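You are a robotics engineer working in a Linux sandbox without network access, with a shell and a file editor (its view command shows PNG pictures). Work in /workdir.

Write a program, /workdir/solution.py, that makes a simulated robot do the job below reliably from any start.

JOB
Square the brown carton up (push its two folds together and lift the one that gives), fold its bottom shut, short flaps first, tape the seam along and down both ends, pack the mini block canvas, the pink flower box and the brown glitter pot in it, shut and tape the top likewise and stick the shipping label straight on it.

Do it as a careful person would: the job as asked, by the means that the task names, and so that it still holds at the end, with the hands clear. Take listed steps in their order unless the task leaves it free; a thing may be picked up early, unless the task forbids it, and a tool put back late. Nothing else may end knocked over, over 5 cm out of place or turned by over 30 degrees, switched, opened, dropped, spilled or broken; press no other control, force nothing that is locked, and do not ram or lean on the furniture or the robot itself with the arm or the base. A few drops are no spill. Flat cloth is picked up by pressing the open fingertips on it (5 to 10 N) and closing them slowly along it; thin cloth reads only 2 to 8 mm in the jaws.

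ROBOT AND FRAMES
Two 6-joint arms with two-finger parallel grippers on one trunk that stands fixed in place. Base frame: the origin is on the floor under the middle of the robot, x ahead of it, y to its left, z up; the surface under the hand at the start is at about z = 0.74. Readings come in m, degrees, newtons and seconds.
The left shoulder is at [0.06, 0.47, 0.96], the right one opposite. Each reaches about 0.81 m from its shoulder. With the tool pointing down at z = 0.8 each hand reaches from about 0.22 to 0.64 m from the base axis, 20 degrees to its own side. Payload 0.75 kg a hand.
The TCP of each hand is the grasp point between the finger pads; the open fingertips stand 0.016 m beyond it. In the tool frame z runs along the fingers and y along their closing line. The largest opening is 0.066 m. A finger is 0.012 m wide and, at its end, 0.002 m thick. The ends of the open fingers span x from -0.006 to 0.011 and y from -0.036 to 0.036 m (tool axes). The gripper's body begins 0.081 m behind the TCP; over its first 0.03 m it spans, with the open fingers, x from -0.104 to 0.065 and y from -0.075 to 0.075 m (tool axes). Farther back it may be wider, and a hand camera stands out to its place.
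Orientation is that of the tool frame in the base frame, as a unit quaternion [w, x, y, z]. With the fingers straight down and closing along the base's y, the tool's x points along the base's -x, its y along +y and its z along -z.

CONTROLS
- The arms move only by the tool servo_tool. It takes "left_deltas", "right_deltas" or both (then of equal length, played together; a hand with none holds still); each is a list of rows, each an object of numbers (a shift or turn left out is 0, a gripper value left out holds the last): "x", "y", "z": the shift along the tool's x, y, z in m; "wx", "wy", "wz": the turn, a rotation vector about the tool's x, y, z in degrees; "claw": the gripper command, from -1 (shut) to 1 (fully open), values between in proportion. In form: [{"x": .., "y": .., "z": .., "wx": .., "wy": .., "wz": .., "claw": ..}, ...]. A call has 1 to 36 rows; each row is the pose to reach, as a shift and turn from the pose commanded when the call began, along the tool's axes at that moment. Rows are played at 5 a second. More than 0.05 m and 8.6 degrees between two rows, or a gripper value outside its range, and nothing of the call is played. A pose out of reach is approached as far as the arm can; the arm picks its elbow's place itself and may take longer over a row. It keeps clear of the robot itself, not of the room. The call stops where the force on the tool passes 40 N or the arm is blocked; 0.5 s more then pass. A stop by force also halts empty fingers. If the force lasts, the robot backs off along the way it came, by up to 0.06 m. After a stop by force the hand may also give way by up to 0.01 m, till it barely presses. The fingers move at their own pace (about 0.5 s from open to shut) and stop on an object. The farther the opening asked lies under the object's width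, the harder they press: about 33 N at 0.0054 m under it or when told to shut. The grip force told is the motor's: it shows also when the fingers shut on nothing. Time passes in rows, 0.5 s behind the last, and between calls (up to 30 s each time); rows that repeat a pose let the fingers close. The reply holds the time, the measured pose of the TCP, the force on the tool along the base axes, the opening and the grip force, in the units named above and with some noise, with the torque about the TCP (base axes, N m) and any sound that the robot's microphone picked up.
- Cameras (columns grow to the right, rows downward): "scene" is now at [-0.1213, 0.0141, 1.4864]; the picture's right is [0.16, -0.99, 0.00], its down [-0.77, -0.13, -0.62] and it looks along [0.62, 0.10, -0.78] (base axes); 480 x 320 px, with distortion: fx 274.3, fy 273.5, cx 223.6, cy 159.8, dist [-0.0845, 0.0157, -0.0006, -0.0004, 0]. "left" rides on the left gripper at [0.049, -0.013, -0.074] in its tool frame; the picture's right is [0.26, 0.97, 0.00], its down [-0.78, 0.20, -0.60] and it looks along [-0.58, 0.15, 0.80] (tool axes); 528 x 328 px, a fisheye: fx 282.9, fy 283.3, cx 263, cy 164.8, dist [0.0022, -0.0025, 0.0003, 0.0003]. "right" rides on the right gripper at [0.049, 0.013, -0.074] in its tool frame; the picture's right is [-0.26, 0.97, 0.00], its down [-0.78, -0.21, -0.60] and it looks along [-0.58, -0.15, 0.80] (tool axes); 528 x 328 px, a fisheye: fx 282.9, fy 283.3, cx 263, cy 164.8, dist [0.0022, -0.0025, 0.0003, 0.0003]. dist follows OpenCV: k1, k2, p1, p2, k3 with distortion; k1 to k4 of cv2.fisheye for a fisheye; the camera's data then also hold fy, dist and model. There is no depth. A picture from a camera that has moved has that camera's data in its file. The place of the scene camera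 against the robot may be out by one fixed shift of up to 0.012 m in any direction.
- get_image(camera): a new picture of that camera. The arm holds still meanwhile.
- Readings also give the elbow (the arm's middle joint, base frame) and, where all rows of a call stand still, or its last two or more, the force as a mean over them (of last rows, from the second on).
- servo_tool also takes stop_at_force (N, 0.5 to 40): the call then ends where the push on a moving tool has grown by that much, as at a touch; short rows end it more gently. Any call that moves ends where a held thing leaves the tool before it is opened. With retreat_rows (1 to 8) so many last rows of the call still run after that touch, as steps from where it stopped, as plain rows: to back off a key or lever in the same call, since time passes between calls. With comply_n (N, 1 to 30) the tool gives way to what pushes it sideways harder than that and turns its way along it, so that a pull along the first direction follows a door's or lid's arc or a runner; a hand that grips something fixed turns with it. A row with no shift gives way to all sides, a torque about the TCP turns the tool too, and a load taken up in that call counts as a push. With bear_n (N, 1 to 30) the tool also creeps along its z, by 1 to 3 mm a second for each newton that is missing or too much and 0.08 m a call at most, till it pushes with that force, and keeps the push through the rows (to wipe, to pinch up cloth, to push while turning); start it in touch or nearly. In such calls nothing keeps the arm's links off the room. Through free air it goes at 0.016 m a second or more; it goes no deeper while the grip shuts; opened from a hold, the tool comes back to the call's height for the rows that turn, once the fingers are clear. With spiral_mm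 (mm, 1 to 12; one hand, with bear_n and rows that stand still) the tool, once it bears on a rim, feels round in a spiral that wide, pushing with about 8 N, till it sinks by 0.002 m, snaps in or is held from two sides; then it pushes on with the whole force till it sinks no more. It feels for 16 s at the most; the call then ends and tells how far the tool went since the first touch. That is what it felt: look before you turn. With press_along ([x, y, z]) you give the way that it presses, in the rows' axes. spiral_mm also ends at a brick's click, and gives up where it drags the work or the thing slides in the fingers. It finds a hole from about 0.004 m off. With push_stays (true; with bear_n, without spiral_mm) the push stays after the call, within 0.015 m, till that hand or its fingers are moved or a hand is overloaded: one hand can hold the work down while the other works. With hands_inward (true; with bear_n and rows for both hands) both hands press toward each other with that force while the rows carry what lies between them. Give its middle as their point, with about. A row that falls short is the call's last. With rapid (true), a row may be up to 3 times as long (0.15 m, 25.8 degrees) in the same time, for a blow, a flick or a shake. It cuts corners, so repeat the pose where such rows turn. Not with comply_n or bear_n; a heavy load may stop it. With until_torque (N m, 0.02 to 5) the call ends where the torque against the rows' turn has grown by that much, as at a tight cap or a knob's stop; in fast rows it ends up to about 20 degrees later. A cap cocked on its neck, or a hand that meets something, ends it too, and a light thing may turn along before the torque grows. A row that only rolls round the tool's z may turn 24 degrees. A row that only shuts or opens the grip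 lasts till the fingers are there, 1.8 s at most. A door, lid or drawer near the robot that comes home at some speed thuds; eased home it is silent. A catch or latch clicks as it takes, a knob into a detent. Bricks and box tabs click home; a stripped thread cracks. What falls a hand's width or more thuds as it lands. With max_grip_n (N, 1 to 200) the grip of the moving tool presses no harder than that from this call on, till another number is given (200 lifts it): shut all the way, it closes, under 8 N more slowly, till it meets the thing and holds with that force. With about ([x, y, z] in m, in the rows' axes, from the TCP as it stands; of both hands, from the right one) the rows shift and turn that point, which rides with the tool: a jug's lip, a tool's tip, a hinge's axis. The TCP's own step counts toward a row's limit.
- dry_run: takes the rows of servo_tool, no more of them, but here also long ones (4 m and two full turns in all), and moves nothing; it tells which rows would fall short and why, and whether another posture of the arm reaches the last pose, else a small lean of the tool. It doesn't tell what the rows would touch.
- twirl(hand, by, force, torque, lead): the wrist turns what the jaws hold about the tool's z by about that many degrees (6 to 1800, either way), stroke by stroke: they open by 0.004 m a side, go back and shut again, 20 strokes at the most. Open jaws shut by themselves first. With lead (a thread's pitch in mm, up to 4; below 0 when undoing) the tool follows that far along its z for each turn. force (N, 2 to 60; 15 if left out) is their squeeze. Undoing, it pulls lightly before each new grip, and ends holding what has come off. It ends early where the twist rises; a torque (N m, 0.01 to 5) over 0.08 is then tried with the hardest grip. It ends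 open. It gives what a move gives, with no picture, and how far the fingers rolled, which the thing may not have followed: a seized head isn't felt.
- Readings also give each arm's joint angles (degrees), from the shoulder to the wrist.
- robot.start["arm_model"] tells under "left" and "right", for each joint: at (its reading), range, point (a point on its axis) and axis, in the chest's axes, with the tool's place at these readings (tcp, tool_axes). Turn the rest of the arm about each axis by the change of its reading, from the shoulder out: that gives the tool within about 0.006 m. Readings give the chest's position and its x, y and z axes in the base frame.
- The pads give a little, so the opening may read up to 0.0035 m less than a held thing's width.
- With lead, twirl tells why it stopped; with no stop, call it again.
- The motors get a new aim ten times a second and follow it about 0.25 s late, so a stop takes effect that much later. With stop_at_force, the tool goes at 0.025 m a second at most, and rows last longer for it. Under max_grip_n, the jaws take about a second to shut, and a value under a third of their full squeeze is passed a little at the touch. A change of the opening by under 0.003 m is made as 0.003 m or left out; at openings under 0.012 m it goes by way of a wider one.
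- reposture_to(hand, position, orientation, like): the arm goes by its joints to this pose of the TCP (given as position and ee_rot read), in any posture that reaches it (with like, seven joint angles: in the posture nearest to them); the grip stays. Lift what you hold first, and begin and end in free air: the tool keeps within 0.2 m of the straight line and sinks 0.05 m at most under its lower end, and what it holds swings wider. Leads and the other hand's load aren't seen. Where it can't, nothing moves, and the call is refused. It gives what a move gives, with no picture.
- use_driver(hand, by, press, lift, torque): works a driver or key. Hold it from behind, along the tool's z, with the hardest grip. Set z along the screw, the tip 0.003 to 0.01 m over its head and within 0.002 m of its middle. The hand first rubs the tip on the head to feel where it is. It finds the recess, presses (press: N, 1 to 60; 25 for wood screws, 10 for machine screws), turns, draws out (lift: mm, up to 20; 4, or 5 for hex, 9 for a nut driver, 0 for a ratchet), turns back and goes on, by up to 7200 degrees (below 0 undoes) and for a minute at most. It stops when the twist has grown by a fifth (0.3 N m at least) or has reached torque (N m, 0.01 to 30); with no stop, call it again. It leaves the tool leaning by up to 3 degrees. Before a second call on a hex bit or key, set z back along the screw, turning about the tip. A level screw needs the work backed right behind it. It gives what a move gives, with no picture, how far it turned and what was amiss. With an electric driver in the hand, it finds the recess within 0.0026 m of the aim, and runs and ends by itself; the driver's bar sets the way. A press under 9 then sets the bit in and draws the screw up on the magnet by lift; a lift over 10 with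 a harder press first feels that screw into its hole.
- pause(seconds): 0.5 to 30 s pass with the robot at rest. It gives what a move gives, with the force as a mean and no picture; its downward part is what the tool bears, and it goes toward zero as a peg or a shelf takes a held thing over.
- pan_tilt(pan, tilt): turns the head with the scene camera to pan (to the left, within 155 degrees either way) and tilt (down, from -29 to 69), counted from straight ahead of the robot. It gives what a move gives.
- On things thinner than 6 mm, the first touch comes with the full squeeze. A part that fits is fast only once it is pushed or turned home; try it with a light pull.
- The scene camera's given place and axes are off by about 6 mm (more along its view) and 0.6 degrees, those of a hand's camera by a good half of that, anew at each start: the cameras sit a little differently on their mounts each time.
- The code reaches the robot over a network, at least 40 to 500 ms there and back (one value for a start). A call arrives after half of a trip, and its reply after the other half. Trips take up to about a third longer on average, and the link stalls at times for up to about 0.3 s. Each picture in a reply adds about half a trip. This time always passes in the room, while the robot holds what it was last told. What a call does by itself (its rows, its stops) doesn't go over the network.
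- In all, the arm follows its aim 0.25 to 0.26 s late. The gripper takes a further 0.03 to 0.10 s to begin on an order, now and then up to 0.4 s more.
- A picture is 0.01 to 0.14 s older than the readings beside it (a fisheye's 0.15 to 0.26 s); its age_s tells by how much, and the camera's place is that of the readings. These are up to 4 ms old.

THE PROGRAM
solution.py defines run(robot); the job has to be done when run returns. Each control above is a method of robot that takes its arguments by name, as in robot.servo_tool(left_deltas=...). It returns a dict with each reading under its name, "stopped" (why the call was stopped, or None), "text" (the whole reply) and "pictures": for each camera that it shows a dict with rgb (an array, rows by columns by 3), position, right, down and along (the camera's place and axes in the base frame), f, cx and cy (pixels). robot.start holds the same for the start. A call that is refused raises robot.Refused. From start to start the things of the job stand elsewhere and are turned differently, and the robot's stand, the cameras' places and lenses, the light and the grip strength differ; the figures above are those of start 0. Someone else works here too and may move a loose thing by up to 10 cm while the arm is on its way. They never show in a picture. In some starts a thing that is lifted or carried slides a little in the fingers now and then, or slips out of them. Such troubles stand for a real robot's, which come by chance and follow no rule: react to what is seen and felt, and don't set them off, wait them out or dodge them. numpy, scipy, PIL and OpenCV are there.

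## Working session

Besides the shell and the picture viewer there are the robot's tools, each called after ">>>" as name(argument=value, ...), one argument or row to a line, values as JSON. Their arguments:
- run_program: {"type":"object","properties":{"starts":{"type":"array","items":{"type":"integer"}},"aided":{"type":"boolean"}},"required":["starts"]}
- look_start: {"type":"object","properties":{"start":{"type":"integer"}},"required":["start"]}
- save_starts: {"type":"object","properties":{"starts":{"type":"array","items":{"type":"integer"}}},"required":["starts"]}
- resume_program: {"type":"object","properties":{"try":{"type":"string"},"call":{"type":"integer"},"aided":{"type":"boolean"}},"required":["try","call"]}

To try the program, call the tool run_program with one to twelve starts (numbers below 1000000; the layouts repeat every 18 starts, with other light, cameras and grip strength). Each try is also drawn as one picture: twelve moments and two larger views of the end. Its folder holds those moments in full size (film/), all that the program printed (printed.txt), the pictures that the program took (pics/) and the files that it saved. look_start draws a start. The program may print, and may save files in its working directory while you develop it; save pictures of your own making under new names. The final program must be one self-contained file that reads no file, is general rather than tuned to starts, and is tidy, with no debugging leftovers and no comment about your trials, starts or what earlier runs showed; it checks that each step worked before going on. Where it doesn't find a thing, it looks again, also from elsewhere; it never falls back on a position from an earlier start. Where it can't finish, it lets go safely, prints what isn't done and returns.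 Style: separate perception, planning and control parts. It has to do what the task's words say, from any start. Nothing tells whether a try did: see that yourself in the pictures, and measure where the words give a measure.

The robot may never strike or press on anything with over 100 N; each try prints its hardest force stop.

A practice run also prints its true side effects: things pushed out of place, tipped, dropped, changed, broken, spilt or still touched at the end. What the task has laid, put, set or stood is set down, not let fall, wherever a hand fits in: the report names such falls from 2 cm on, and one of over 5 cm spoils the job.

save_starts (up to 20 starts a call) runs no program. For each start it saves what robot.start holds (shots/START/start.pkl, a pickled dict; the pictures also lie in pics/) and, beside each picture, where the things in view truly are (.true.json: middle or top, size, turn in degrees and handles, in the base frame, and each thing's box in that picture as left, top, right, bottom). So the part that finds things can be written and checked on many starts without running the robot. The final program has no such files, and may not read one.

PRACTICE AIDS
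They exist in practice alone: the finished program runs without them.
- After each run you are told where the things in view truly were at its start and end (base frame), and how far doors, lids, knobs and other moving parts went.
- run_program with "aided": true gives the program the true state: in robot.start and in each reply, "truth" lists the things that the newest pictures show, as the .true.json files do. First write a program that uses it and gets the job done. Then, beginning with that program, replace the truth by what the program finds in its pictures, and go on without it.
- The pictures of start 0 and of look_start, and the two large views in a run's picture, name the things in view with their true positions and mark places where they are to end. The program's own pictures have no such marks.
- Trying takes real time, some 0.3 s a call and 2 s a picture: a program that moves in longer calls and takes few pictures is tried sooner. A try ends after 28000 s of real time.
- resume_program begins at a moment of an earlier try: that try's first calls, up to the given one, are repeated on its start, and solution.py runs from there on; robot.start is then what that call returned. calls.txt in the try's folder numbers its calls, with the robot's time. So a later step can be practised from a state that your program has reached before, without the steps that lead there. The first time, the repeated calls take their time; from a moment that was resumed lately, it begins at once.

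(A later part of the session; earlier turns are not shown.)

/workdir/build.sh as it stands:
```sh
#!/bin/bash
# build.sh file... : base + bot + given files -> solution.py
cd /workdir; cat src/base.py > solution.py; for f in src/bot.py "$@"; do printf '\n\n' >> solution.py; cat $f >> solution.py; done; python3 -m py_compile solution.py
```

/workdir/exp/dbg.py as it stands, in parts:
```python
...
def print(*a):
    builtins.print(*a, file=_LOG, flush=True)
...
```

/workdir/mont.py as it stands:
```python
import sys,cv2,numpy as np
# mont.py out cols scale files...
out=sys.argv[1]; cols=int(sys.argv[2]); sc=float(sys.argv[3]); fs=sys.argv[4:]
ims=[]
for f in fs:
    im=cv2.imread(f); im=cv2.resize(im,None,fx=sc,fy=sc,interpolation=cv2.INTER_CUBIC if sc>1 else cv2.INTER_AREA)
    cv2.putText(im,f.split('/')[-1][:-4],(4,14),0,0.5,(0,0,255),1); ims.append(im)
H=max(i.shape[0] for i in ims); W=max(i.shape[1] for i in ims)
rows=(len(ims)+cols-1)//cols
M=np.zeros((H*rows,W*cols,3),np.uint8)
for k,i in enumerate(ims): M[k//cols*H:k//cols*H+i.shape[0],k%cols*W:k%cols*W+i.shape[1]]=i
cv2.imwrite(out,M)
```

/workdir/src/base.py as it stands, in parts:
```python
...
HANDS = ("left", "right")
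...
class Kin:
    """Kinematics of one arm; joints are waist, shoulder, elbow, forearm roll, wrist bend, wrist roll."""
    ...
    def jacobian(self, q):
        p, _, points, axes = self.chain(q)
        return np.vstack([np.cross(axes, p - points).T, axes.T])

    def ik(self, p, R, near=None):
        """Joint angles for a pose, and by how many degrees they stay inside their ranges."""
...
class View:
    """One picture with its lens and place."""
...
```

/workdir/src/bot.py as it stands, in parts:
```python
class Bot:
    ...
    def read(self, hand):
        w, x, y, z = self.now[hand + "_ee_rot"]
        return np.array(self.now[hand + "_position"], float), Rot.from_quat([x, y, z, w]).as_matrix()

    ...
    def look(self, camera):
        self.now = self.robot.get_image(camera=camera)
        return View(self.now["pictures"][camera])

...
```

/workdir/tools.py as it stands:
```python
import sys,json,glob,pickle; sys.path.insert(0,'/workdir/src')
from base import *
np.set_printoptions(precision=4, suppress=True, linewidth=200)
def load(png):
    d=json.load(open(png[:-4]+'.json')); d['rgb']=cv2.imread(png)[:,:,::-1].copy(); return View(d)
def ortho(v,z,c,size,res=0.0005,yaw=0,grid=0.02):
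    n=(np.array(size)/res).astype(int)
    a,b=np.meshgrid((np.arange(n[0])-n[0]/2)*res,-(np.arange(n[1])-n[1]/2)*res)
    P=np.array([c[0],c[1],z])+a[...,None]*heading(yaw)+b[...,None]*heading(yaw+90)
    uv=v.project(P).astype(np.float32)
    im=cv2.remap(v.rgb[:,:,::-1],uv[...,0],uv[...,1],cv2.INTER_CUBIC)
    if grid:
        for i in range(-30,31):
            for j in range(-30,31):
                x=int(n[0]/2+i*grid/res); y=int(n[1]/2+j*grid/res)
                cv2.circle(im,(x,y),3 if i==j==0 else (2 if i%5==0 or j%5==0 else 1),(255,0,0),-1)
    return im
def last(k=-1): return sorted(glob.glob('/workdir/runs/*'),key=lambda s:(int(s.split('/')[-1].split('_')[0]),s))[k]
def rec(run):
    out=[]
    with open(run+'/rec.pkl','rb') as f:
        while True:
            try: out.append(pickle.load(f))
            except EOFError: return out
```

>>> run_program(
  starts=[0,9],
  aided=true,
)

```text
start 0: the program crashed; ended at 3 s after 2 calls; force stops 0; side effects: none; picture: runs/006_start0/film.png
truly, at the start (base frame, m): brown carton middle [0.422, -0.118, 0.742], turned -86.0 degrees; mini block canvas middle [0.333, 0.07, 0.757], turned -72.0 degrees; brown carton inside top [0.373, -0.122, 0.823], turned -86.0 degrees; pink flower box middle [0.364, 0.203, 0.757], turned -141.0 degrees; brown glitter pot middle [0.497, 0.037, 0.76], turned -92.0 degrees; shipping label middle [0.49, 0.184, 0.815], turned -94.0 degrees; label feeder middle [0.516, 0.182, 0.777], turned -94.0 degrees; brown carton back bottom flap middle [0.339, -0.285, 0.751], turned to 0.0 degrees (shut 90.0, open 0.0); brown carton left bottom flap middle [0.328, -0.095, 0.748], turned to 0.0 degrees (shut 90.0, open 0.0); brown carton back wall middle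 [0.435, -0.278, 0.751], turned to 178.0 degrees (shut 90.0, open 0.0); brown carton left wall middle [0.42, -0.088, 0.748], turned to 2.0 degrees (shut 90.0, open 0.0); brown carton front bottom flap middle [0.326, -0.125, 0.742], turned to 0.0 degrees (shut 90.0, open 0.0); brown carton back top flap middle [0.531, -0.27, 0.751], turned to 0.0 degrees (shut 90.0, open 0.0); brown carton left top flap middle [0.512, -0.081, 0.748], turned to 0.0 degrees (shut 90.0, open 0.0); brown carton front top flap middle [0.518, -0.111, 0.742], turned to 0.0 degrees (shut 90.0, open 0.0); carton leaflet middle [0.728, -0.132, 0.873], turned -94.0 degrees
truly, at the end (base frame, m): brown carton middle [0.422, -0.118, 0.742], turned -86.0 degrees; mini block canvas middle [0.333, 0.07, 0.757], turned -72.0 degrees; brown carton inside top [0.373, -0.122, 0.823], turned -86.0 degrees; pink flower box middle [0.364, 0.203, 0.757], turned -141.0 degrees; brown glitter pot middle [0.497, 0.037, 0.76], turned -92.0 degrees; shipping label middle [0.49, 0.184, 0.815], turned -94.0 degrees; brown carton right bottom flap middle [0.345, -0.315, 0.745], turned to -0.0 degrees (shut 90.0, open 0.0); brown carton back bottom flap middle [0.339, -0.285, 0.751], turned to 0.0 degrees (shut 90.0, open 0.0); brown carton back wall middle [0.435, -0.278, 0.751], turned to 178.0 degrees (shut 90.0, open 0.0); red tape gun middle [0.531, -0.47, 0.769], turned -4.0 degrees; label feeder middle [0.516, 0.182, 0.777], turned -94.0 degrees; brown carton back top flap middle [0.531, -0.27, 0.751], turned to 0.0 degrees (shut 90.0, open 0.0); brown carton front bottom flap middle [0.326, -0.125, 0.742], turned to 0.0 degrees (shut 90.0, open 0.0)
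truly, parts that move: brown carton back bottom flap turns from 90 (shut) to 0 (open) degrees: 0 at the start, 0 to 0 on the way, 0 at the end; brown carton left bottom flap turns from 90 (shut) to 0 (open) degrees: 0 at the start, 0 to 0 on the way, 0 at the end; brown carton back wall turns from 90 (shut) to 0 (open) degrees: 178 at the start, 178 to 178 on the way, 178 at the end; brown carton left wall turns from 90 (shut) to 0 (open) degrees: 2 at the start, 2 to 2 on the way, 2 at the end; brown carton front bottom flap turns from 90 (shut) to 0 (open) degrees: 0 at the start, 0 to 0 on the way, 0 at the end; brown carton back top flap turns from 90 (shut) to 0 (open) degrees: 0 at the start, 0 to 0 on the way, 0 at the end; brown carton left top flap turns from 90 (shut) to 0 (open) degrees: 0 at the start, 0 to 0 on the way, 0 at the end; brown carton front top flap turns from 90 (shut) to 0 (open) degrees: 0 at the start, 0 to 0 on the way, 0 at the end
Traceback (most recent call last):
  File "solution.py", line 280, in run
    q,m=b.kin[h].ik(p,R,b.joints(h))
                        ~~~~~~~~^^^
  File "solution.py", line 169, in joints
    return np.array(self.now[hand + "_joint angles"], float)[[0, 1, 3, 4, 5, 6]]
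                    ~~~~~~~~^^^^^^^^^^^^^^^^^^^^^^^^
KeyError: 'left_joint angles'

start 9: the program crashed; ended at 3 s after 2 calls; force stops 0; side effects: none; picture: runs/006_start9/film.png
truly, at the start (base frame, m): brown carton middle [0.435, -0.09, 0.742], turned -90.0 degrees; mini block canvas middle [0.35, 0.1, 0.757], turned -87.0 degrees; brown carton inside top [0.385, -0.09, 0.823], turned -90.0 degrees; pink flower box middle [0.408, 0.21, 0.757], turned -159.0 degrees; brown glitter pot middle [0.517, 0.065, 0.76], turned 143.0 degrees; shipping label middle [0.545, 0.175, 0.815], turned -90.0 degrees; label feeder middle [0.571, 0.175, 0.777], turned -90.0 degrees; brown carton left bottom flap middle [0.343, -0.06, 0.748], turned to 0.0 degrees (shut 90.0, open 0.0); brown carton back bottom flap middle [0.339, -0.25, 0.751], turned to 0.0 degrees (shut 90.0, open 0.0); brown carton front bottom flap middle [0.339, -0.09, 0.742], turned to 0.0 degrees (shut 90.0, open 0.0); brown carton left wall middle [0.435, -0.06, 0.748], turned to 2.0 degrees (shut 90.0, open 0.0); brown carton back wall middle [0.435, -0.25, 0.751], turned to 178.0 degrees (shut 90.0, open 0.0); brown carton left top flap middle [0.527, -0.06, 0.748], turned to 0.0 degrees (shut 90.0, open 0.0); brown carton front top flap middle [0.531, -0.09, 0.742], turned to 0.0 degrees (shut 90.0, open 0.0); brown carton back top flap middle [0.531, -0.25, 0.751], turned to 0.0 degrees (shut 90.0, open 0.0)
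truly, at the end (base frame, m): brown carton middle [0.435, -0.09, 0.742], turned -90.0 degrees; mini block canvas middle [0.35, 0.1, 0.757], turned -87.0 degrees; brown carton inside top [0.385, -0.09, 0.823], turned -90.0 degrees; pink flower box middle [0.408, 0.21, 0.757], turned -159.0 degrees; brown glitter pot middle [0.517, 0.065, 0.76], turned 143.0 degrees; shipping label middle [0.545, 0.175, 0.815], turned -90.0 degrees; red tape gun middle [0.464, -0.511, 0.769], turned 10.0 degrees; brown carton right bottom flap middle [0.343, -0.28, 0.745], turned to -0.0 degrees (shut 90.0, open 0.0); brown carton back bottom flap middle [0.339, -0.25, 0.751], turned to 0.0 degrees (shut 90.0, open 0.0); brown carton right wall middle [0.435, -0.28, 0.745], turned to 2.0 degrees (shut 90.0, open 0.0); brown carton back wall middle [0.435, -0.25, 0.751], turned to 178.0 degrees (shut 90.0, open 0.0); brown carton back top flap middle [0.531, -0.25, 0.751], turned to 0.0 degrees (shut 90.0, open 0.0); label feeder middle [0.571, 0.175, 0.777], turned -90.0 degrees
truly, parts that move: brown carton left bottom flap turns from 90 (shut) to 0 (open) degrees: 0 at the start, 0 to 0 on the way, 0 at the end; brown carton back bottom flap turns from 90 (shut) to 0 (open) degrees: 0 at the start, 0 to 0 on the way, 0 at the end; brown carton front bottom flap turns from 90 (shut) to 0 (open) degrees: 0 at the start, 0 to 0 on the way, 0 at the end; brown carton left wall turns from 90 (shut) to 0 (open) degrees: 2 at the start, 2 to 2 on the way, 2 at the end; brown carton back wall turns from 90 (shut) to 0 (open) degrees: 178 at the start, 178 to 178 on the way, 178 at the end; brown carton left top flap turns from 90 (shut) to 0 (open) degrees: 0 at the start, 0 to 0 on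 the way, 0 at the end; brown carton front top flap turns from 90 (shut) to 0 (open) degrees: 0 at the start, 0 to 0 on the way, 0 at the end; brown carton back top flap turns from 90 (shut) to 0 (open) degrees: 0 at the start, 0 to 0 on the way, 0 at the end
Traceback (most recent call last):
  File "solution.py", line 280, in run
    q,m=b.kin[h].ik(p,R,b.joints(h))
                        ~~~~~~~~^^^
  File "solution.py", line 169, in joints
    return np.array(self.now[hand + "_joint angles"], float)[[0, 1, 3, 4, 5, 6]]
                    ~~~~~~~~^^^^^^^^^^^^^^^^^^^^^^^^
KeyError: 'left_joint angles'
```

```bash
cd /workdir; ls runs; R=$(ls -d runs/* | tail -1); cat $R/log.txt; python3 mont.py v/a.png 6 0.55 $(ls $R/pics/*.png | tail -n +5)
```

```text
002_start1
003_start0
004_start6
005_start6
006_start0
006_start9
[ 0.435 -0.17   0.75 ] 0.0Traceback (most recent call last):
  File "/workdir/mont.py", line 8, in <module>
    H=max(i.shape[0] for i in ims); W=max(i.shape[1] for i in ims)
ValueError: max() iterable argument is empty
```

View /workdir/v/a.png

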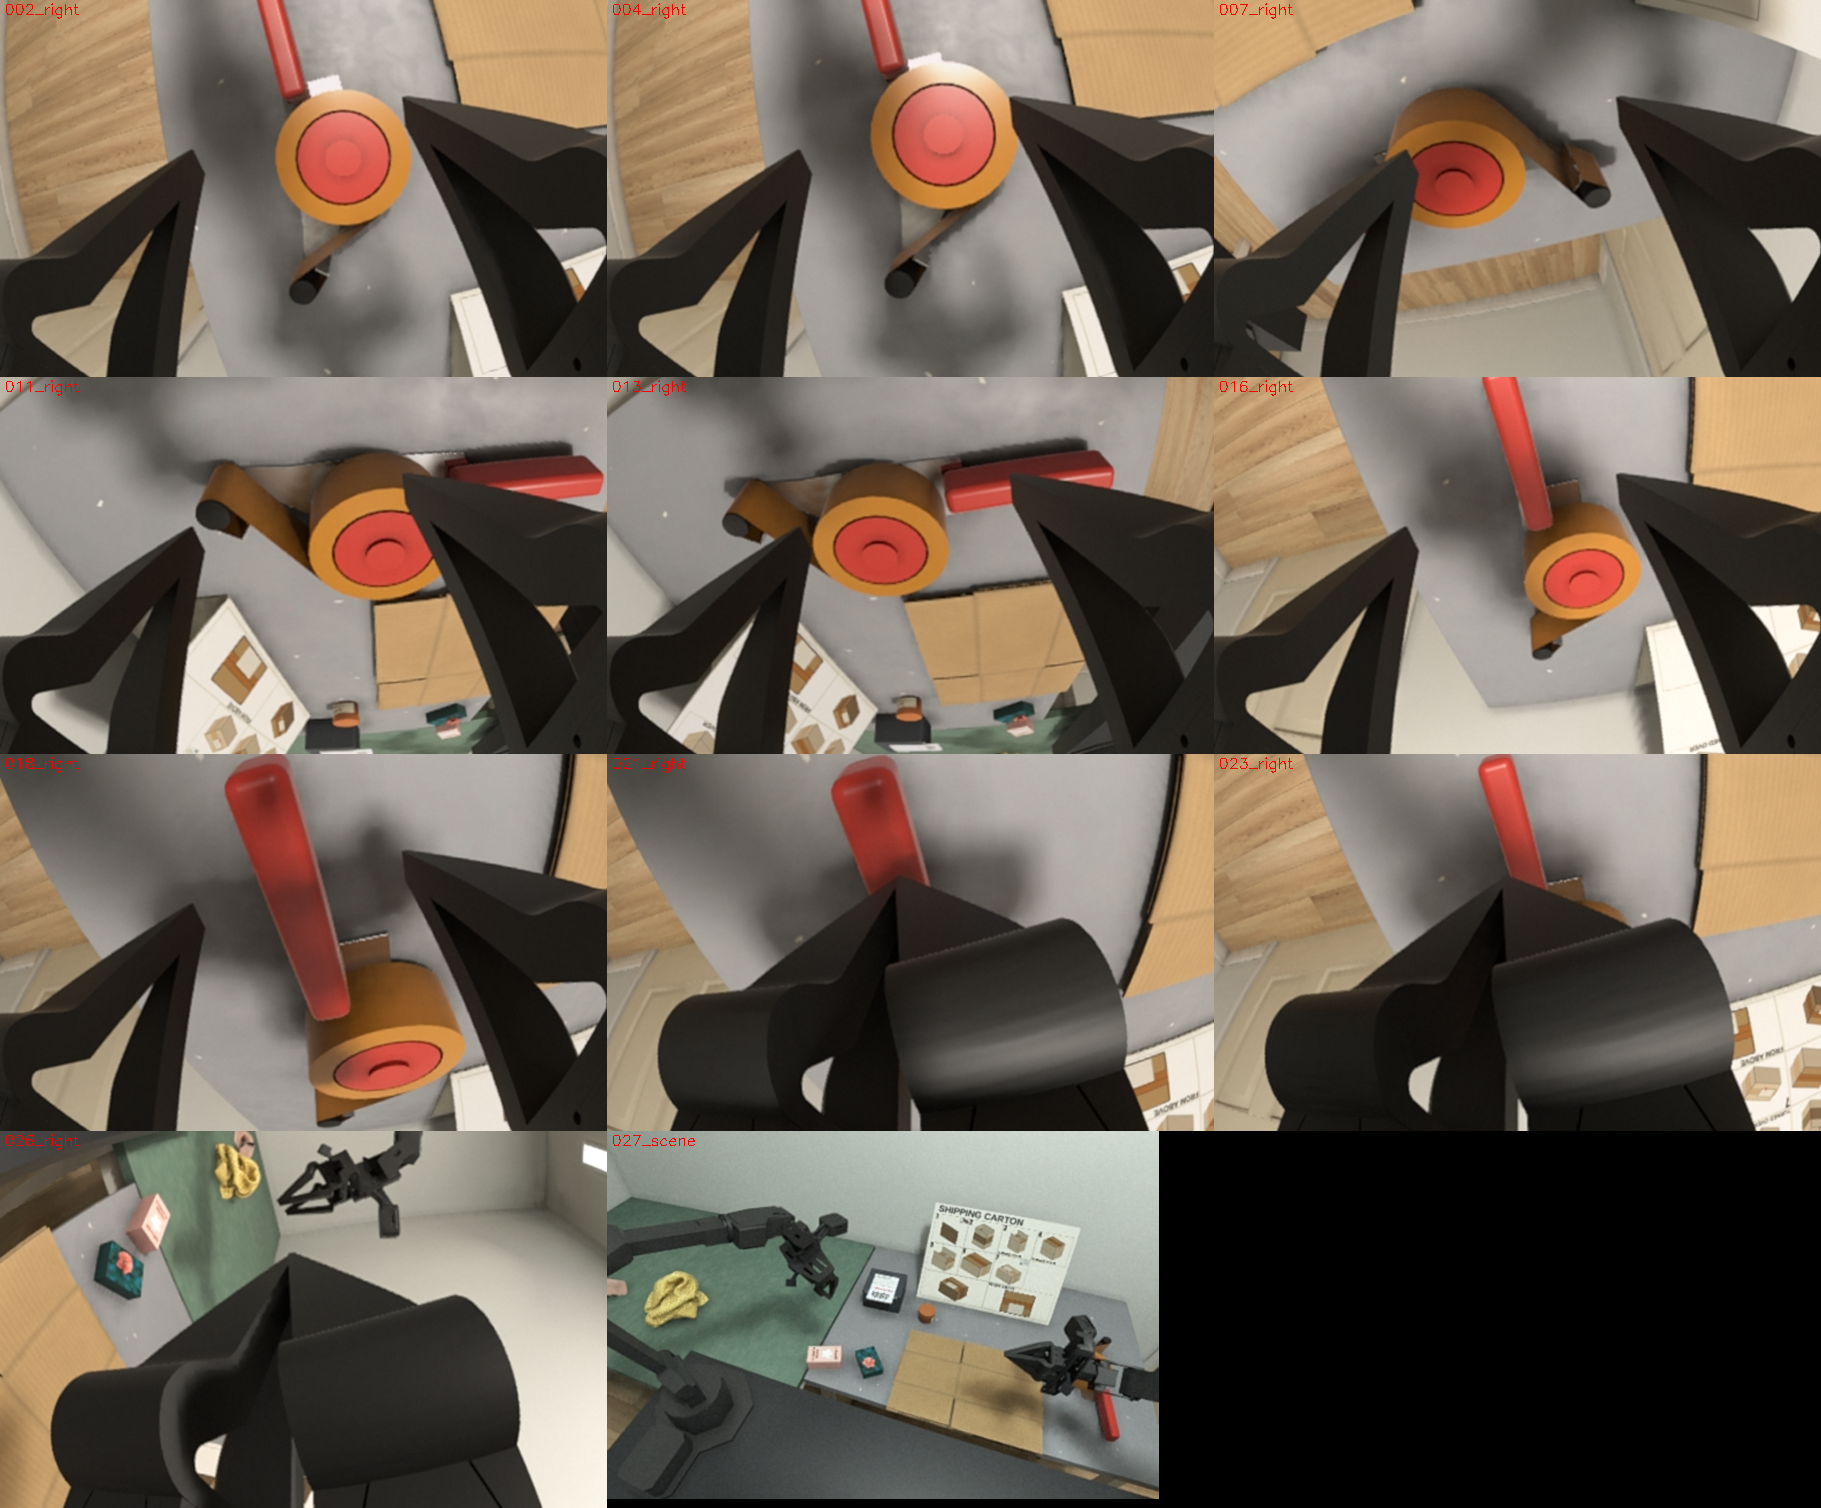

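```bash
cd /workdir; python3 - <<'E'
s=open('src/bot.py').read()
s=s.replace('''        self.now = self.robot.get_image(camera=camera)
        return''','''        self.now = {**self.now, **self.robot.get_image(camera=camera)}
        return''')
open('src/bot.py','w').write(s)
E
./build.sh exp/dbg.py exp/e3.py
```

```text
(no output)
```

>>> run_program(
  starts=[0,9],
  aided=true,
)

```text
start 0: the program ran to its end; ended at 110 s after 71 calls; force stops 0; side effects: none; picture: runs/007_start0/film.png
truly, at the start (base frame, m): brown carton middle [0.422, -0.118, 0.742], turned -86.0 degrees; mini block canvas middle [0.333, 0.07, 0.757], turned -72.0 degrees; brown carton inside top [0.373, -0.122, 0.823], turned -86.0 degrees; pink flower box middle [0.364, 0.203, 0.757], turned -141.0 degrees; brown glitter pot middle [0.497, 0.037, 0.76], turned -92.0 degrees; shipping label middle [0.49, 0.184, 0.815], turned -94.0 degrees; label feeder middle [0.516, 0.182, 0.777], turned -94.0 degrees; brown carton back bottom flap middle [0.339, -0.285, 0.751], turned to 0.0 degrees (shut 90.0, open 0.0); brown carton left bottom flap middle [0.328, -0.095, 0.748], turned to 0.0 degrees (shut 90.0, open 0.0); brown carton back wall middle [0.435, -0.278, 0.751], turned to 178.0 degrees (shut 90.0, open 0.0); brown carton left wall middle [0.42, -0.088, 0.748], turned to 2.0 degrees (shut 90.0, open 0.0); brown carton front bottom flap middle [0.326, -0.125, 0.742], turned to 0.0 degrees (shut 90.0, open 0.0); brown carton back top flap middle [0.531, -0.27, 0.751], turned to 0.0 degrees (shut 90.0, open 0.0); brown carton left top flap middle [0.512, -0.081, 0.748], turned to 0.0 degrees (shut 90.0, open 0.0); brown carton front top flap middle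 [0.518, -0.111, 0.742], turned to 0.0 degrees (shut 90.0, open 0.0); carton leaflet middle [0.728, -0.132, 0.873], turned -94.0 degrees
truly, at the end (base frame, m): mini block canvas middle [0.333, 0.07, 0.757], turned -72.0 degrees; brown carton inside top [0.373, -0.122, 0.823], turned -86.0 degrees; pink flower box middle [0.364, 0.203, 0.757], turned -141.0 degrees; brown glitter pot middle [0.497, 0.037, 0.76], turned -92.0 degrees; shipping label middle [0.49, 0.184, 0.815], turned -94.0 degrees; brown carton back bottom flap middle [0.339, -0.285, 0.751], turned to 0.0 degrees (shut 90.0, open 0.0); brown carton back wall middle [0.435, -0.278, 0.751], turned to 178.0 degrees (shut 90.0, open 0.0); red tape gun middle [0.531, -0.47, 0.769], turned -4.0 degrees; label feeder middle [0.516, 0.182, 0.777], turned -94.0 degrees; brown carton back top flap middle [0.531, -0.27, 0.751], turned to 0.0 degrees (shut 90.0, open 0.0); brown carton front bottom flap middle [0.326, -0.125, 0.742], turned to 0.0 degrees (shut 90.0, open 0.0)
truly, parts that move: brown carton back bottom flap turns from 90 (shut) to 0 (open) degrees: 0 at the start, 0 to 0 on the way, 0 at the end; brown carton left bottom flap turns from 90 (shut) to 0 (open) degrees: 0 at the start, 0 to 0 on the way, 0 at the end; brown carton back wall turns from 90 (shut) to 0 (open) degrees: 178 at the start, 178 to 178 on the way, 178 at the end; brown carton left wall turns from 90 (shut) to 0 (open) degrees: 2 at the start, 2 to 2 on the way, 2 at the end; brown carton front bottom flap turns from 90 (shut) to 0 (open) degrees: 0 at the start, 0 to 0 on the way, 0 at the end; brown carton back top flap turns from 90 (shut) to 0 (open) degrees: 0 at the start, 0 to 0 on the way, 0 at the end;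 brown carton left top flap turns from 90 (shut) to 0 (open) degrees: 0 at the start, 0 to 0 on the way, 0 at the end; brown carton front top flap turns from 90 (shut) to 0 (open) degrees: 0 at the start, 0 to 0 on the way, 0 at the end

start 9: the program ran to its end; ended at 122 s after 71 calls; force stops 0; side effects: none; picture: runs/007_start9/film.png
truly, at the start (base frame, m): brown carton middle [0.435, -0.09, 0.742], turned -90.0 degrees; mini block canvas middle [0.35, 0.1, 0.757], turned -87.0 degrees; brown carton inside top [0.385, -0.09, 0.823], turned -90.0 degrees; pink flower box middle [0.408, 0.21, 0.757], turned -159.0 degrees; brown glitter pot middle [0.517, 0.065, 0.76], turned 143.0 degrees; shipping label middle [0.545, 0.175, 0.815], turned -90.0 degrees; label feeder middle [0.571, 0.175, 0.777], turned -90.0 degrees; brown carton left bottom flap middle [0.343, -0.06, 0.748], turned to 0.0 degrees (shut 90.0, open 0.0); brown carton back bottom flap middle [0.339, -0.25, 0.751], turned to 0.0 degrees (shut 90.0, open 0.0); brown carton front bottom flap middle [0.339, -0.09, 0.742], turned to 0.0 degrees (shut 90.0, open 0.0); brown carton left wall middle [0.435, -0.06, 0.748], turned to 2.0 degrees (shut 90.0, open 0.0); brown carton back wall middle [0.435, -0.25, 0.751], turned to 178.0 degrees (shut 90.0, open 0.0); brown carton left top flap middle [0.527, -0.06, 0.748], turned to 0.0 degrees (shut 90.0, open 0.0); brown carton front top flap middle [0.531, -0.09, 0.742], turned to 0.0 degrees (shut 90.0, open 0.0); brown carton back top flap middle [0.531, -0.25, 0.751], turned to 0.0 degrees (shut 90.0, open 0.0)
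truly, at the end (base frame, m): mini block canvas middle [0.35, 0.1, 0.757], turned -87.0 degrees; brown carton inside top [0.385, -0.09, 0.823], turned -90.0 degrees; pink flower box middle [0.408, 0.21, 0.757], turned -159.0 degrees; brown glitter pot middle [0.517, 0.065, 0.76], turned 143.0 degrees; shipping label middle [0.545, 0.175, 0.815], turned -90.0 degrees; red tape gun middle [0.464, -0.511, 0.769], turned 10.0 degrees; brown carton right bottom flap middle [0.343, -0.28, 0.745], turned to -0.0 degrees (shut 90.0, open 0.0); brown carton back bottom flap middle [0.339, -0.25, 0.751], turned to 0.0 degrees (shut 90.0, open 0.0); brown carton right wall middle [0.435, -0.28, 0.745], turned to 2.0 degrees (shut 90.0, open 0.0); brown carton back wall middle [0.435, -0.25, 0.751], turned to 178.0 degrees (shut 90.0, open 0.0); brown carton back top flap middle [0.531, -0.25, 0.751], turned to 0.0 degrees (shut 90.0, open 0.0); label feeder middle [0.571, 0.175, 0.777], turned -90.0 degrees
truly, parts that move: brown carton left bottom flap turns from 90 (shut) to 0 (open) degrees: 0 at the start, 0 to 0 on the way, 0 at the end; brown carton back bottom flap turns from 90 (shut) to 0 (open) degrees: 0 at the start, 0 to 0 on the way, 0 at the end; brown carton front bottom flap turns from 90 (shut) to 0 (open) degrees: 0 at the start, 0 to 0 on the way, 0 at the end; brown carton left wall turns from 90 (shut) to 0 (open) degrees: 2 at the start, 2 to 2 on the way, 2 at the end; brown carton back wall turns from 90 (shut) to 0 (open) degrees: 178 at the start, 178 to 178 on the way, 178 at the end; brown carton left top flap turns from 90 (shut) to 0 (open) degrees: 0 at the start, 0 to 0 on the way, 0 at the end; brown carton front top flap turns from 90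 (shut) to 0 (open) degrees: 0 at the start, 0 to 0 on the way, 0 at the end; brown carton back top flap turns from 90 (shut) to 0 (open) degrees: 0 at the start, 0 to 0 on the way, 0 at the end
```

```bash
cd /workdir; R=$(ls -d runs/* | tail -1); cut -c1-150 $R/log.txt | tail -20; rm v/a.png; python3 mont.py v/a.png 6 0.5 $(ls $R/pics/*.png | tail -n +5)
```

```text
[14] t=56.1 n=33 | l p[ 0.278 -0.11   1.032] e[-1.  3. -3.] r[ 0.4 -0.4 -0.2] F[-3.1 13.6 -4.3] g0.066
[15] t=59.7 n=35 | l p[ 0.275 -0.094  0.97 ] e[ 1.  1. -1.] r[ 0.4 -0.2  0.2] F[-6.6 18.2 -5.4] g0.066
[park] t=62.4 n=37 | l p[0.299 0.4   1.047] e[-1.  0. -3.] r[ 0.2  0.9 -0.1] F[ 6.  -2.1  5. ] g0.066
[0] t=65.0 n=38 | r p[ 0.339 -0.329  0.965] e[-2. -1. -0.] r[0.4 0.2 0.1] F[-6.6 -1.4 -2. ] g0.066
[1] t=69.0 n=40 | r p[ 0.339 -0.213  0.977] e[-2. -2. -1.] r[0.1 0.2 0.1] F[-6.2 -5.2 -1.4] g0.066
[2] t=73.0 n=42 | r p[ 0.455 -0.337  0.962] e[0. 0. 3.] r[ 0.3 -0.4  0.4] F[-0.8 -0.7  2.8] g0.066
[3] t=77.5 n=44 | r p[ 0.281 -0.146  1.034] e[-1. -2.  1.] r[ 0.3  0.2 -0.3] F[-4.8 -7.3 -3.1] g0.066
[4] t=81.6 n=46 | r p[ 0.459 -0.252  0.988] e[-1. -1.  5.] r[ 0.5 -0.4  0.4] F[ 0.1 -1.   4.2] g0.066
[5] t=84.2 n=48 | r p[ 0.481 -0.259  0.99 ] e[-0. -2. -3.] r[ 0.3  0.8 -0.1] F[-1.   0.  -2.5] g0.066
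[6] t=86.6 n=50 | r p[ 0.467 -0.126  1.042] e[-3.  1. -1.] r[ 0.3  0.2 -0.4] F[-11.5  -9.7  -5.7] g0.066
[7] t=89.1 n=52 | r p[ 0.301 -0.297  1.018] e[-0.  2.  5.] r[0.3 0.1 0.2] F[4.6 3.7 2.8] g0.066
[8] t=92.4 n=54 | r p[ 0.325 -0.168  1.012] e[-2. -4.  0.] r[ 0.3  0.1 -0.7] F[-5.4 -5.8 -3.9] g0.066
[9] t=94.9 n=56 | r p[ 0.442 -0.271  1.01 ] e[-4. -0. -1.] r[ 0.3  0.3 -0.1] F[-8.2 -0.2 -1.8] g0.066
[10] t=100.1 n=58 | r p[ 0.375 -0.206  0.994] e[ 2.  2. -5.] r[-0.2  0.7 -0.4] F[10.2  8.9  2.6] g0.066
[11] t=106.5 n=61 | r p[ 0.464 -0.379  0.963] e[-0.  0. -5.] r[0.9 0.5 0.7] F[10.2 -2.5 -3.4] g0.066
[12] t=109.3 n=63 | r p[ 0.462 -0.122  1.058] e[-0. -3.  4.] r[0.2 0.1 0.2] F[-13.3 -10.1  -7.6] g0.066
[13] t=112.6 n=65 | r p[ 0.342 -0.156  1.003] e[ 2. -0. -5.] r[-0.4  0.8 -0.5] F[8.7 9.  1.5] g0.066
[14] t=117.0 n=67 | r p[ 0.504 -0.304  0.97 ] e[-3. -1.  6.] r[ 0.3 -0.4  0.6] F[ 0.2 -0.4  3.5] g0.066
[15] t=119.4 n=69 | r p[ 0.459 -0.341  1.004] e[ 2. -0. -5.] r[ 0.6  1.  -0. ] F[11.2 -1.  -1.7] g0.066
[park] t=121.7 n=71 | r p[ 0.3   -0.45   1.047] e[ 0.  0. -3.] r[ 0.1  0.7 -0.3] F[ 4.5 -1.3  3.2] g0.066
```

View /workdir/v/a.png

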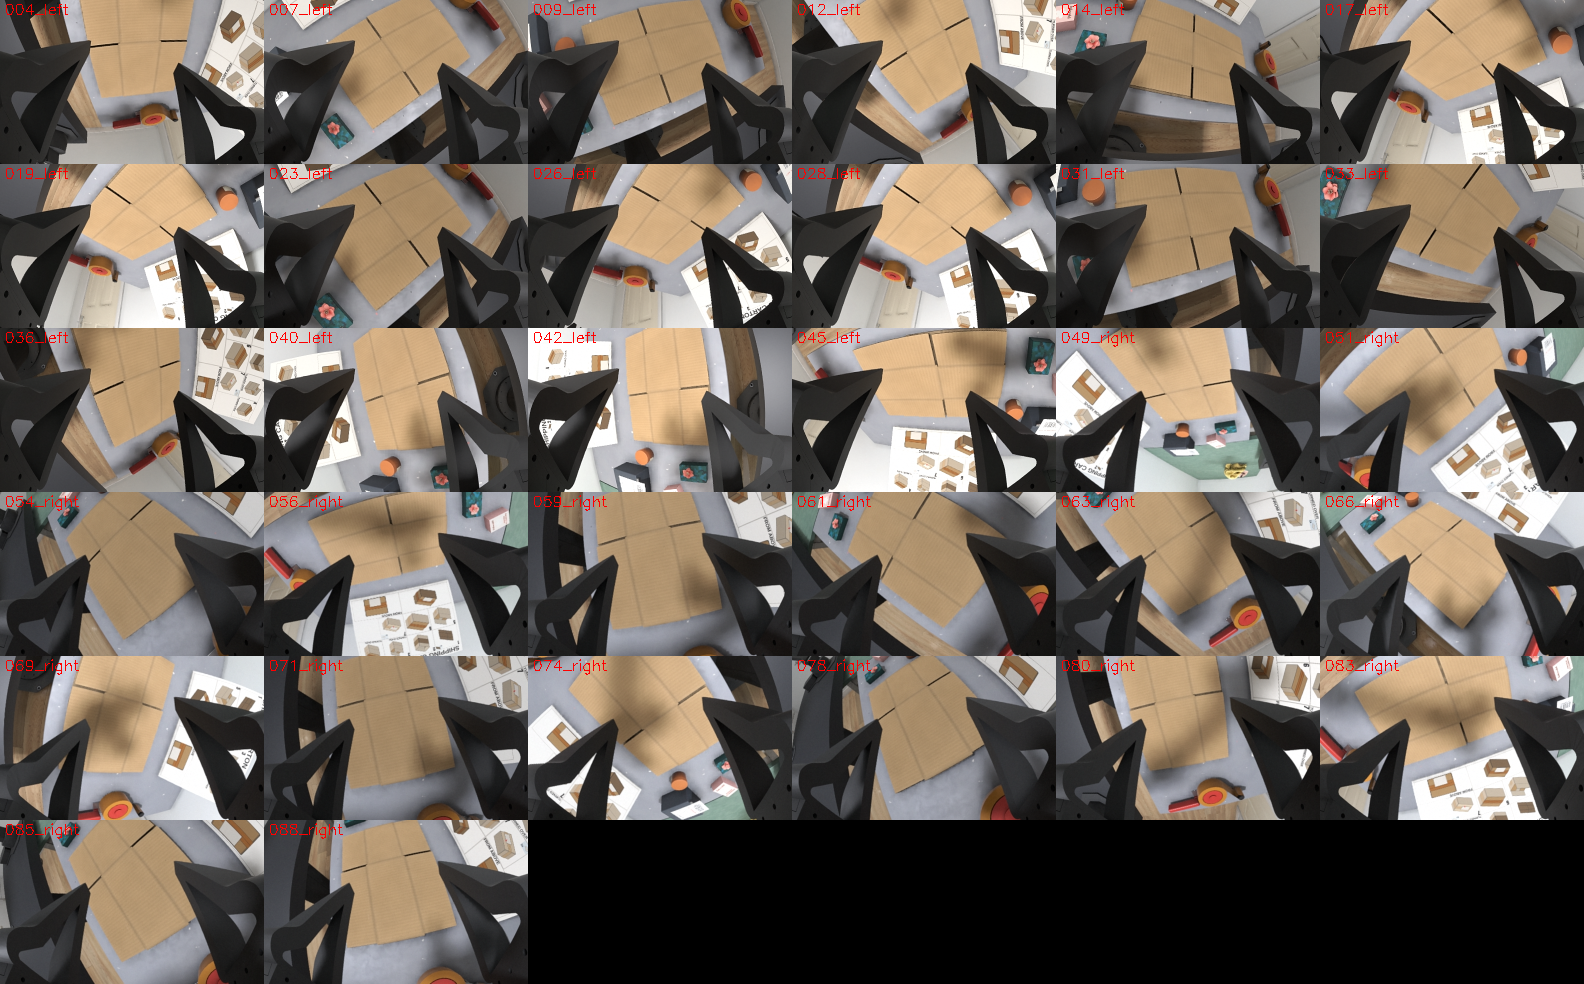

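```bash
cd /workdir; cat > an1.py <<'E'
from tools import *
def readpose(r,h):
    w,x,y,z=r[h+'_ee_rot']; return np.array(r[h+'_position']),Rot.from_quat([x,y,z,w]).as_matrix()
for run in ['runs/007_start0','runs/007_start9']:
    L=rec(run); D={h:[] for h in HANDS}
    for i,(n,k,o) in enumerate(L):
        if n=='note':
            _,h,aim=o; r=L[i-1][2]; K=Kin(h); q=np.array(r[h+'_joint angles'])[[0,1,3,4,5,6]]
            qm=K.ik(*readpose(r,h),q)[0]; qc=K.ik(*aim,q)[0]
            tau=K.jacobian(qm).T@np.r_[r[h+'_ft_force'],r[h+'_ft_torque']]
            D[h].append(np.r_[qm-qc,tau,qm-q])
    for h in HANDS:
        A=np.array(D[h]); print(run,h,'ik-vs-read',A[:,12:].std(0))
        for j in range(6):
            c=np.polyfit(A[:,6+j],A[:,j],1); print('  j',j,'deg/Nm',c,'res',(A[:,j]-np.polyval(c,A[:,6+j])).std().round(3),'max dq',np.abs(A[:,j]).max().round(2),'tau',np.abs(A[:,6+j]).max().round(2))
E
python3 an1.py
```

```text
runs/007_start0 left ik-vs-read [0.0483 0.0469 0.0884 0.1387 0.0922 0.1447]
  j 0 deg/Nm [0.0569 0.0781] res 0.149 max dq 0.58 tau 2.27
  j 1 deg/Nm [0.0682 0.5067] res 0.737 max dq 1.51 tau 2.94
  j 2 deg/Nm [ 0.021  -0.0057] res 0.342 max dq 0.58 tau 5.43
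  j 3 deg/Nm [-0.0019 -0.3265] res 0.264 max dq 0.87 tau 0.35
  j 4 deg/Nm [0.0002 0.1756] res 0.333 max dq 0.62 tau 4.86
  j 5 deg/Nm [-0.1919  0.2003] res 0.366 max dq 0.84 tau 0.15
runs/007_start0 right ik-vs-read [0.0508 0.0447 0.0595 0.1168 0.0674 0.1626]
  j 0 deg/Nm [ 0.0597 -0.1594] res 0.204 max dq 0.67 tau 2.04
  j 1 deg/Nm [ 0.1535 -0.0752] res 0.613 max dq 1.17 tau 2.58
  j 2 deg/Nm [0.1012 0.0226] res 0.608 max dq 1.43 tau 4.5
  j 3 deg/Nm [0.2166 0.3567] res 0.525 max dq 2.22 tau 0.81
  j 4 deg/Nm [-0.031   0.2168] res 0.35 max dq 0.68 tau 4.08
  j 5 deg/Nm [ 7.7606 -0.297 ] res 0.454 max dq 2.47 tau 0.11
runs/007_start9 left ik-vs-read [0.0394 0.0509 0.0906 0.1393 0.118  0.1216]
  j 0 deg/Nm [0.0128 0.1801] res 0.132 max dq 0.36 tau 2.13
  j 1 deg/Nm [-0.2937  0.948 ] res 0.662 max dq 1.57 tau 3.06
  j 2 deg/Nm [ 0.0977 -0.1644] res 0.743 max dq 1.88 tau 5.23
  j 3 deg/Nm [ 0.4018 -0.6173] res 0.644 max dq 2.99 tau 0.52
  j 4 deg/Nm [-0.0518  0.275 ] res 0.487 max dq 1.09 tau 4.31
  j 5 deg/Nm [-1.8002  0.2142] res 0.747 max dq 2.91 tau 0.11
runs/007_start9 right ik-vs-read [0.0413 0.0591 0.0941 0.0823 0.0736 0.0877]
  j 0 deg/Nm [ 0.0186 -0.1426] res 0.194 max dq 0.45 tau 1.97
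  j 1 deg/Nm [ 0.1094 -0.0816] res 0.717 max dq 1.28 tau 2.22
  j 2 deg/Nm [0.1791 0.086 ] res 0.35 max dq 1.28 tau 4.47
  j 3 deg/Nm [-0.1526  0.2025] res 0.554 max dq 1.84 tau 0.51
  j 4 deg/Nm [-0.121   0.3027] res 0.362 max dq 0.89 tau 3.36
  j 5 deg/Nm [ 0.517  -0.0125] res 0.747 max dq 2.31 tau 0.11
```

```bash
cd /workdir; python3 - <<'E'
from tools import *
L=rec('runs/007_start9')
V=[View(p) for n,k,o in L if n=='get_image' for p in o['pictures'].values()]
ims=[cv2.resize(V[i].rgb[:,:,::-1],None,fx=1.6,fy=1.6,interpolation=cv2.INTER_CUBIC) for i in (2,5,25,28)]
cv2.imwrite('v/a.png',np.vstack([np.hstack(ims[:2]),np.hstack(ims[2:])]))
seen={}
for n,k,o in L:
    if n=='get_image':
        for t in o['truth']: seen[t['name']]=t
for n,t in seen.items():
    if 'carton' in n: print(n[13:],t.get('centre'),t.get('pivot'),t.get('axis'),t.get('handles'))
E
```

```text
 [0.435, -0.09, 0.742] None None None
inside None None None None
back bottom flap [0.339, -0.25, 0.751] [0.379, -0.25, 0.751] [0.0, -1.0, 0.0] [[0.307, -0.285, 0.751]]
back wall [0.435, -0.25, 0.751] [0.435, -0.36, 0.749] [-1.0, 0.0, 0.0] None
back top flap [0.531, -0.25, 0.751] [0.491, -0.25, 0.751] [0.0, 1.0, 0.0] [[0.564, -0.25, 0.751]]
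left bottom flap [0.343, -0.06, 0.748] [0.383, -0.06, 0.748] [0.0, -1.0, 0.03] [[0.31, -0.085, 0.749]]
left wall [0.435, -0.06, 0.748] [0.435, -0.14, 0.749] [-1.0, 0.0, 0.0] None
front bottom flap [0.339, -0.09, 0.742] [0.379, -0.09, 0.742] [0.0, 1.0, 0.0] [[0.306, -0.054, 0.742]]
left top flap [0.527, -0.06, 0.748] [0.487, -0.06, 0.748] [0.0, 1.0, -0.03] [[0.56, -0.06, 0.748]]
front top flap [0.531, -0.09, 0.742] [0.491, -0.09, 0.742] [0.0, -1.0, 0.0] [[0.564, -0.09, 0.742]]
t [0.759, -0.17, 0.873] None None None
right bottom flap [0.343, -0.28, 0.745] [0.383, -0.28, 0.745] [0.0, 1.0, -0.03] [[0.31, -0.254, 0.744]]
right wall [0.435, -0.28, 0.745] [0.435, -0.2, 0.743] [-1.0, 0.0, 0.0] None
right top flap [0.528, -0.28, 0.745] [0.487, -0.28, 0.745] [0.0, -1.0, 0.03] [[0.56, -0.28, 0.745]]
```

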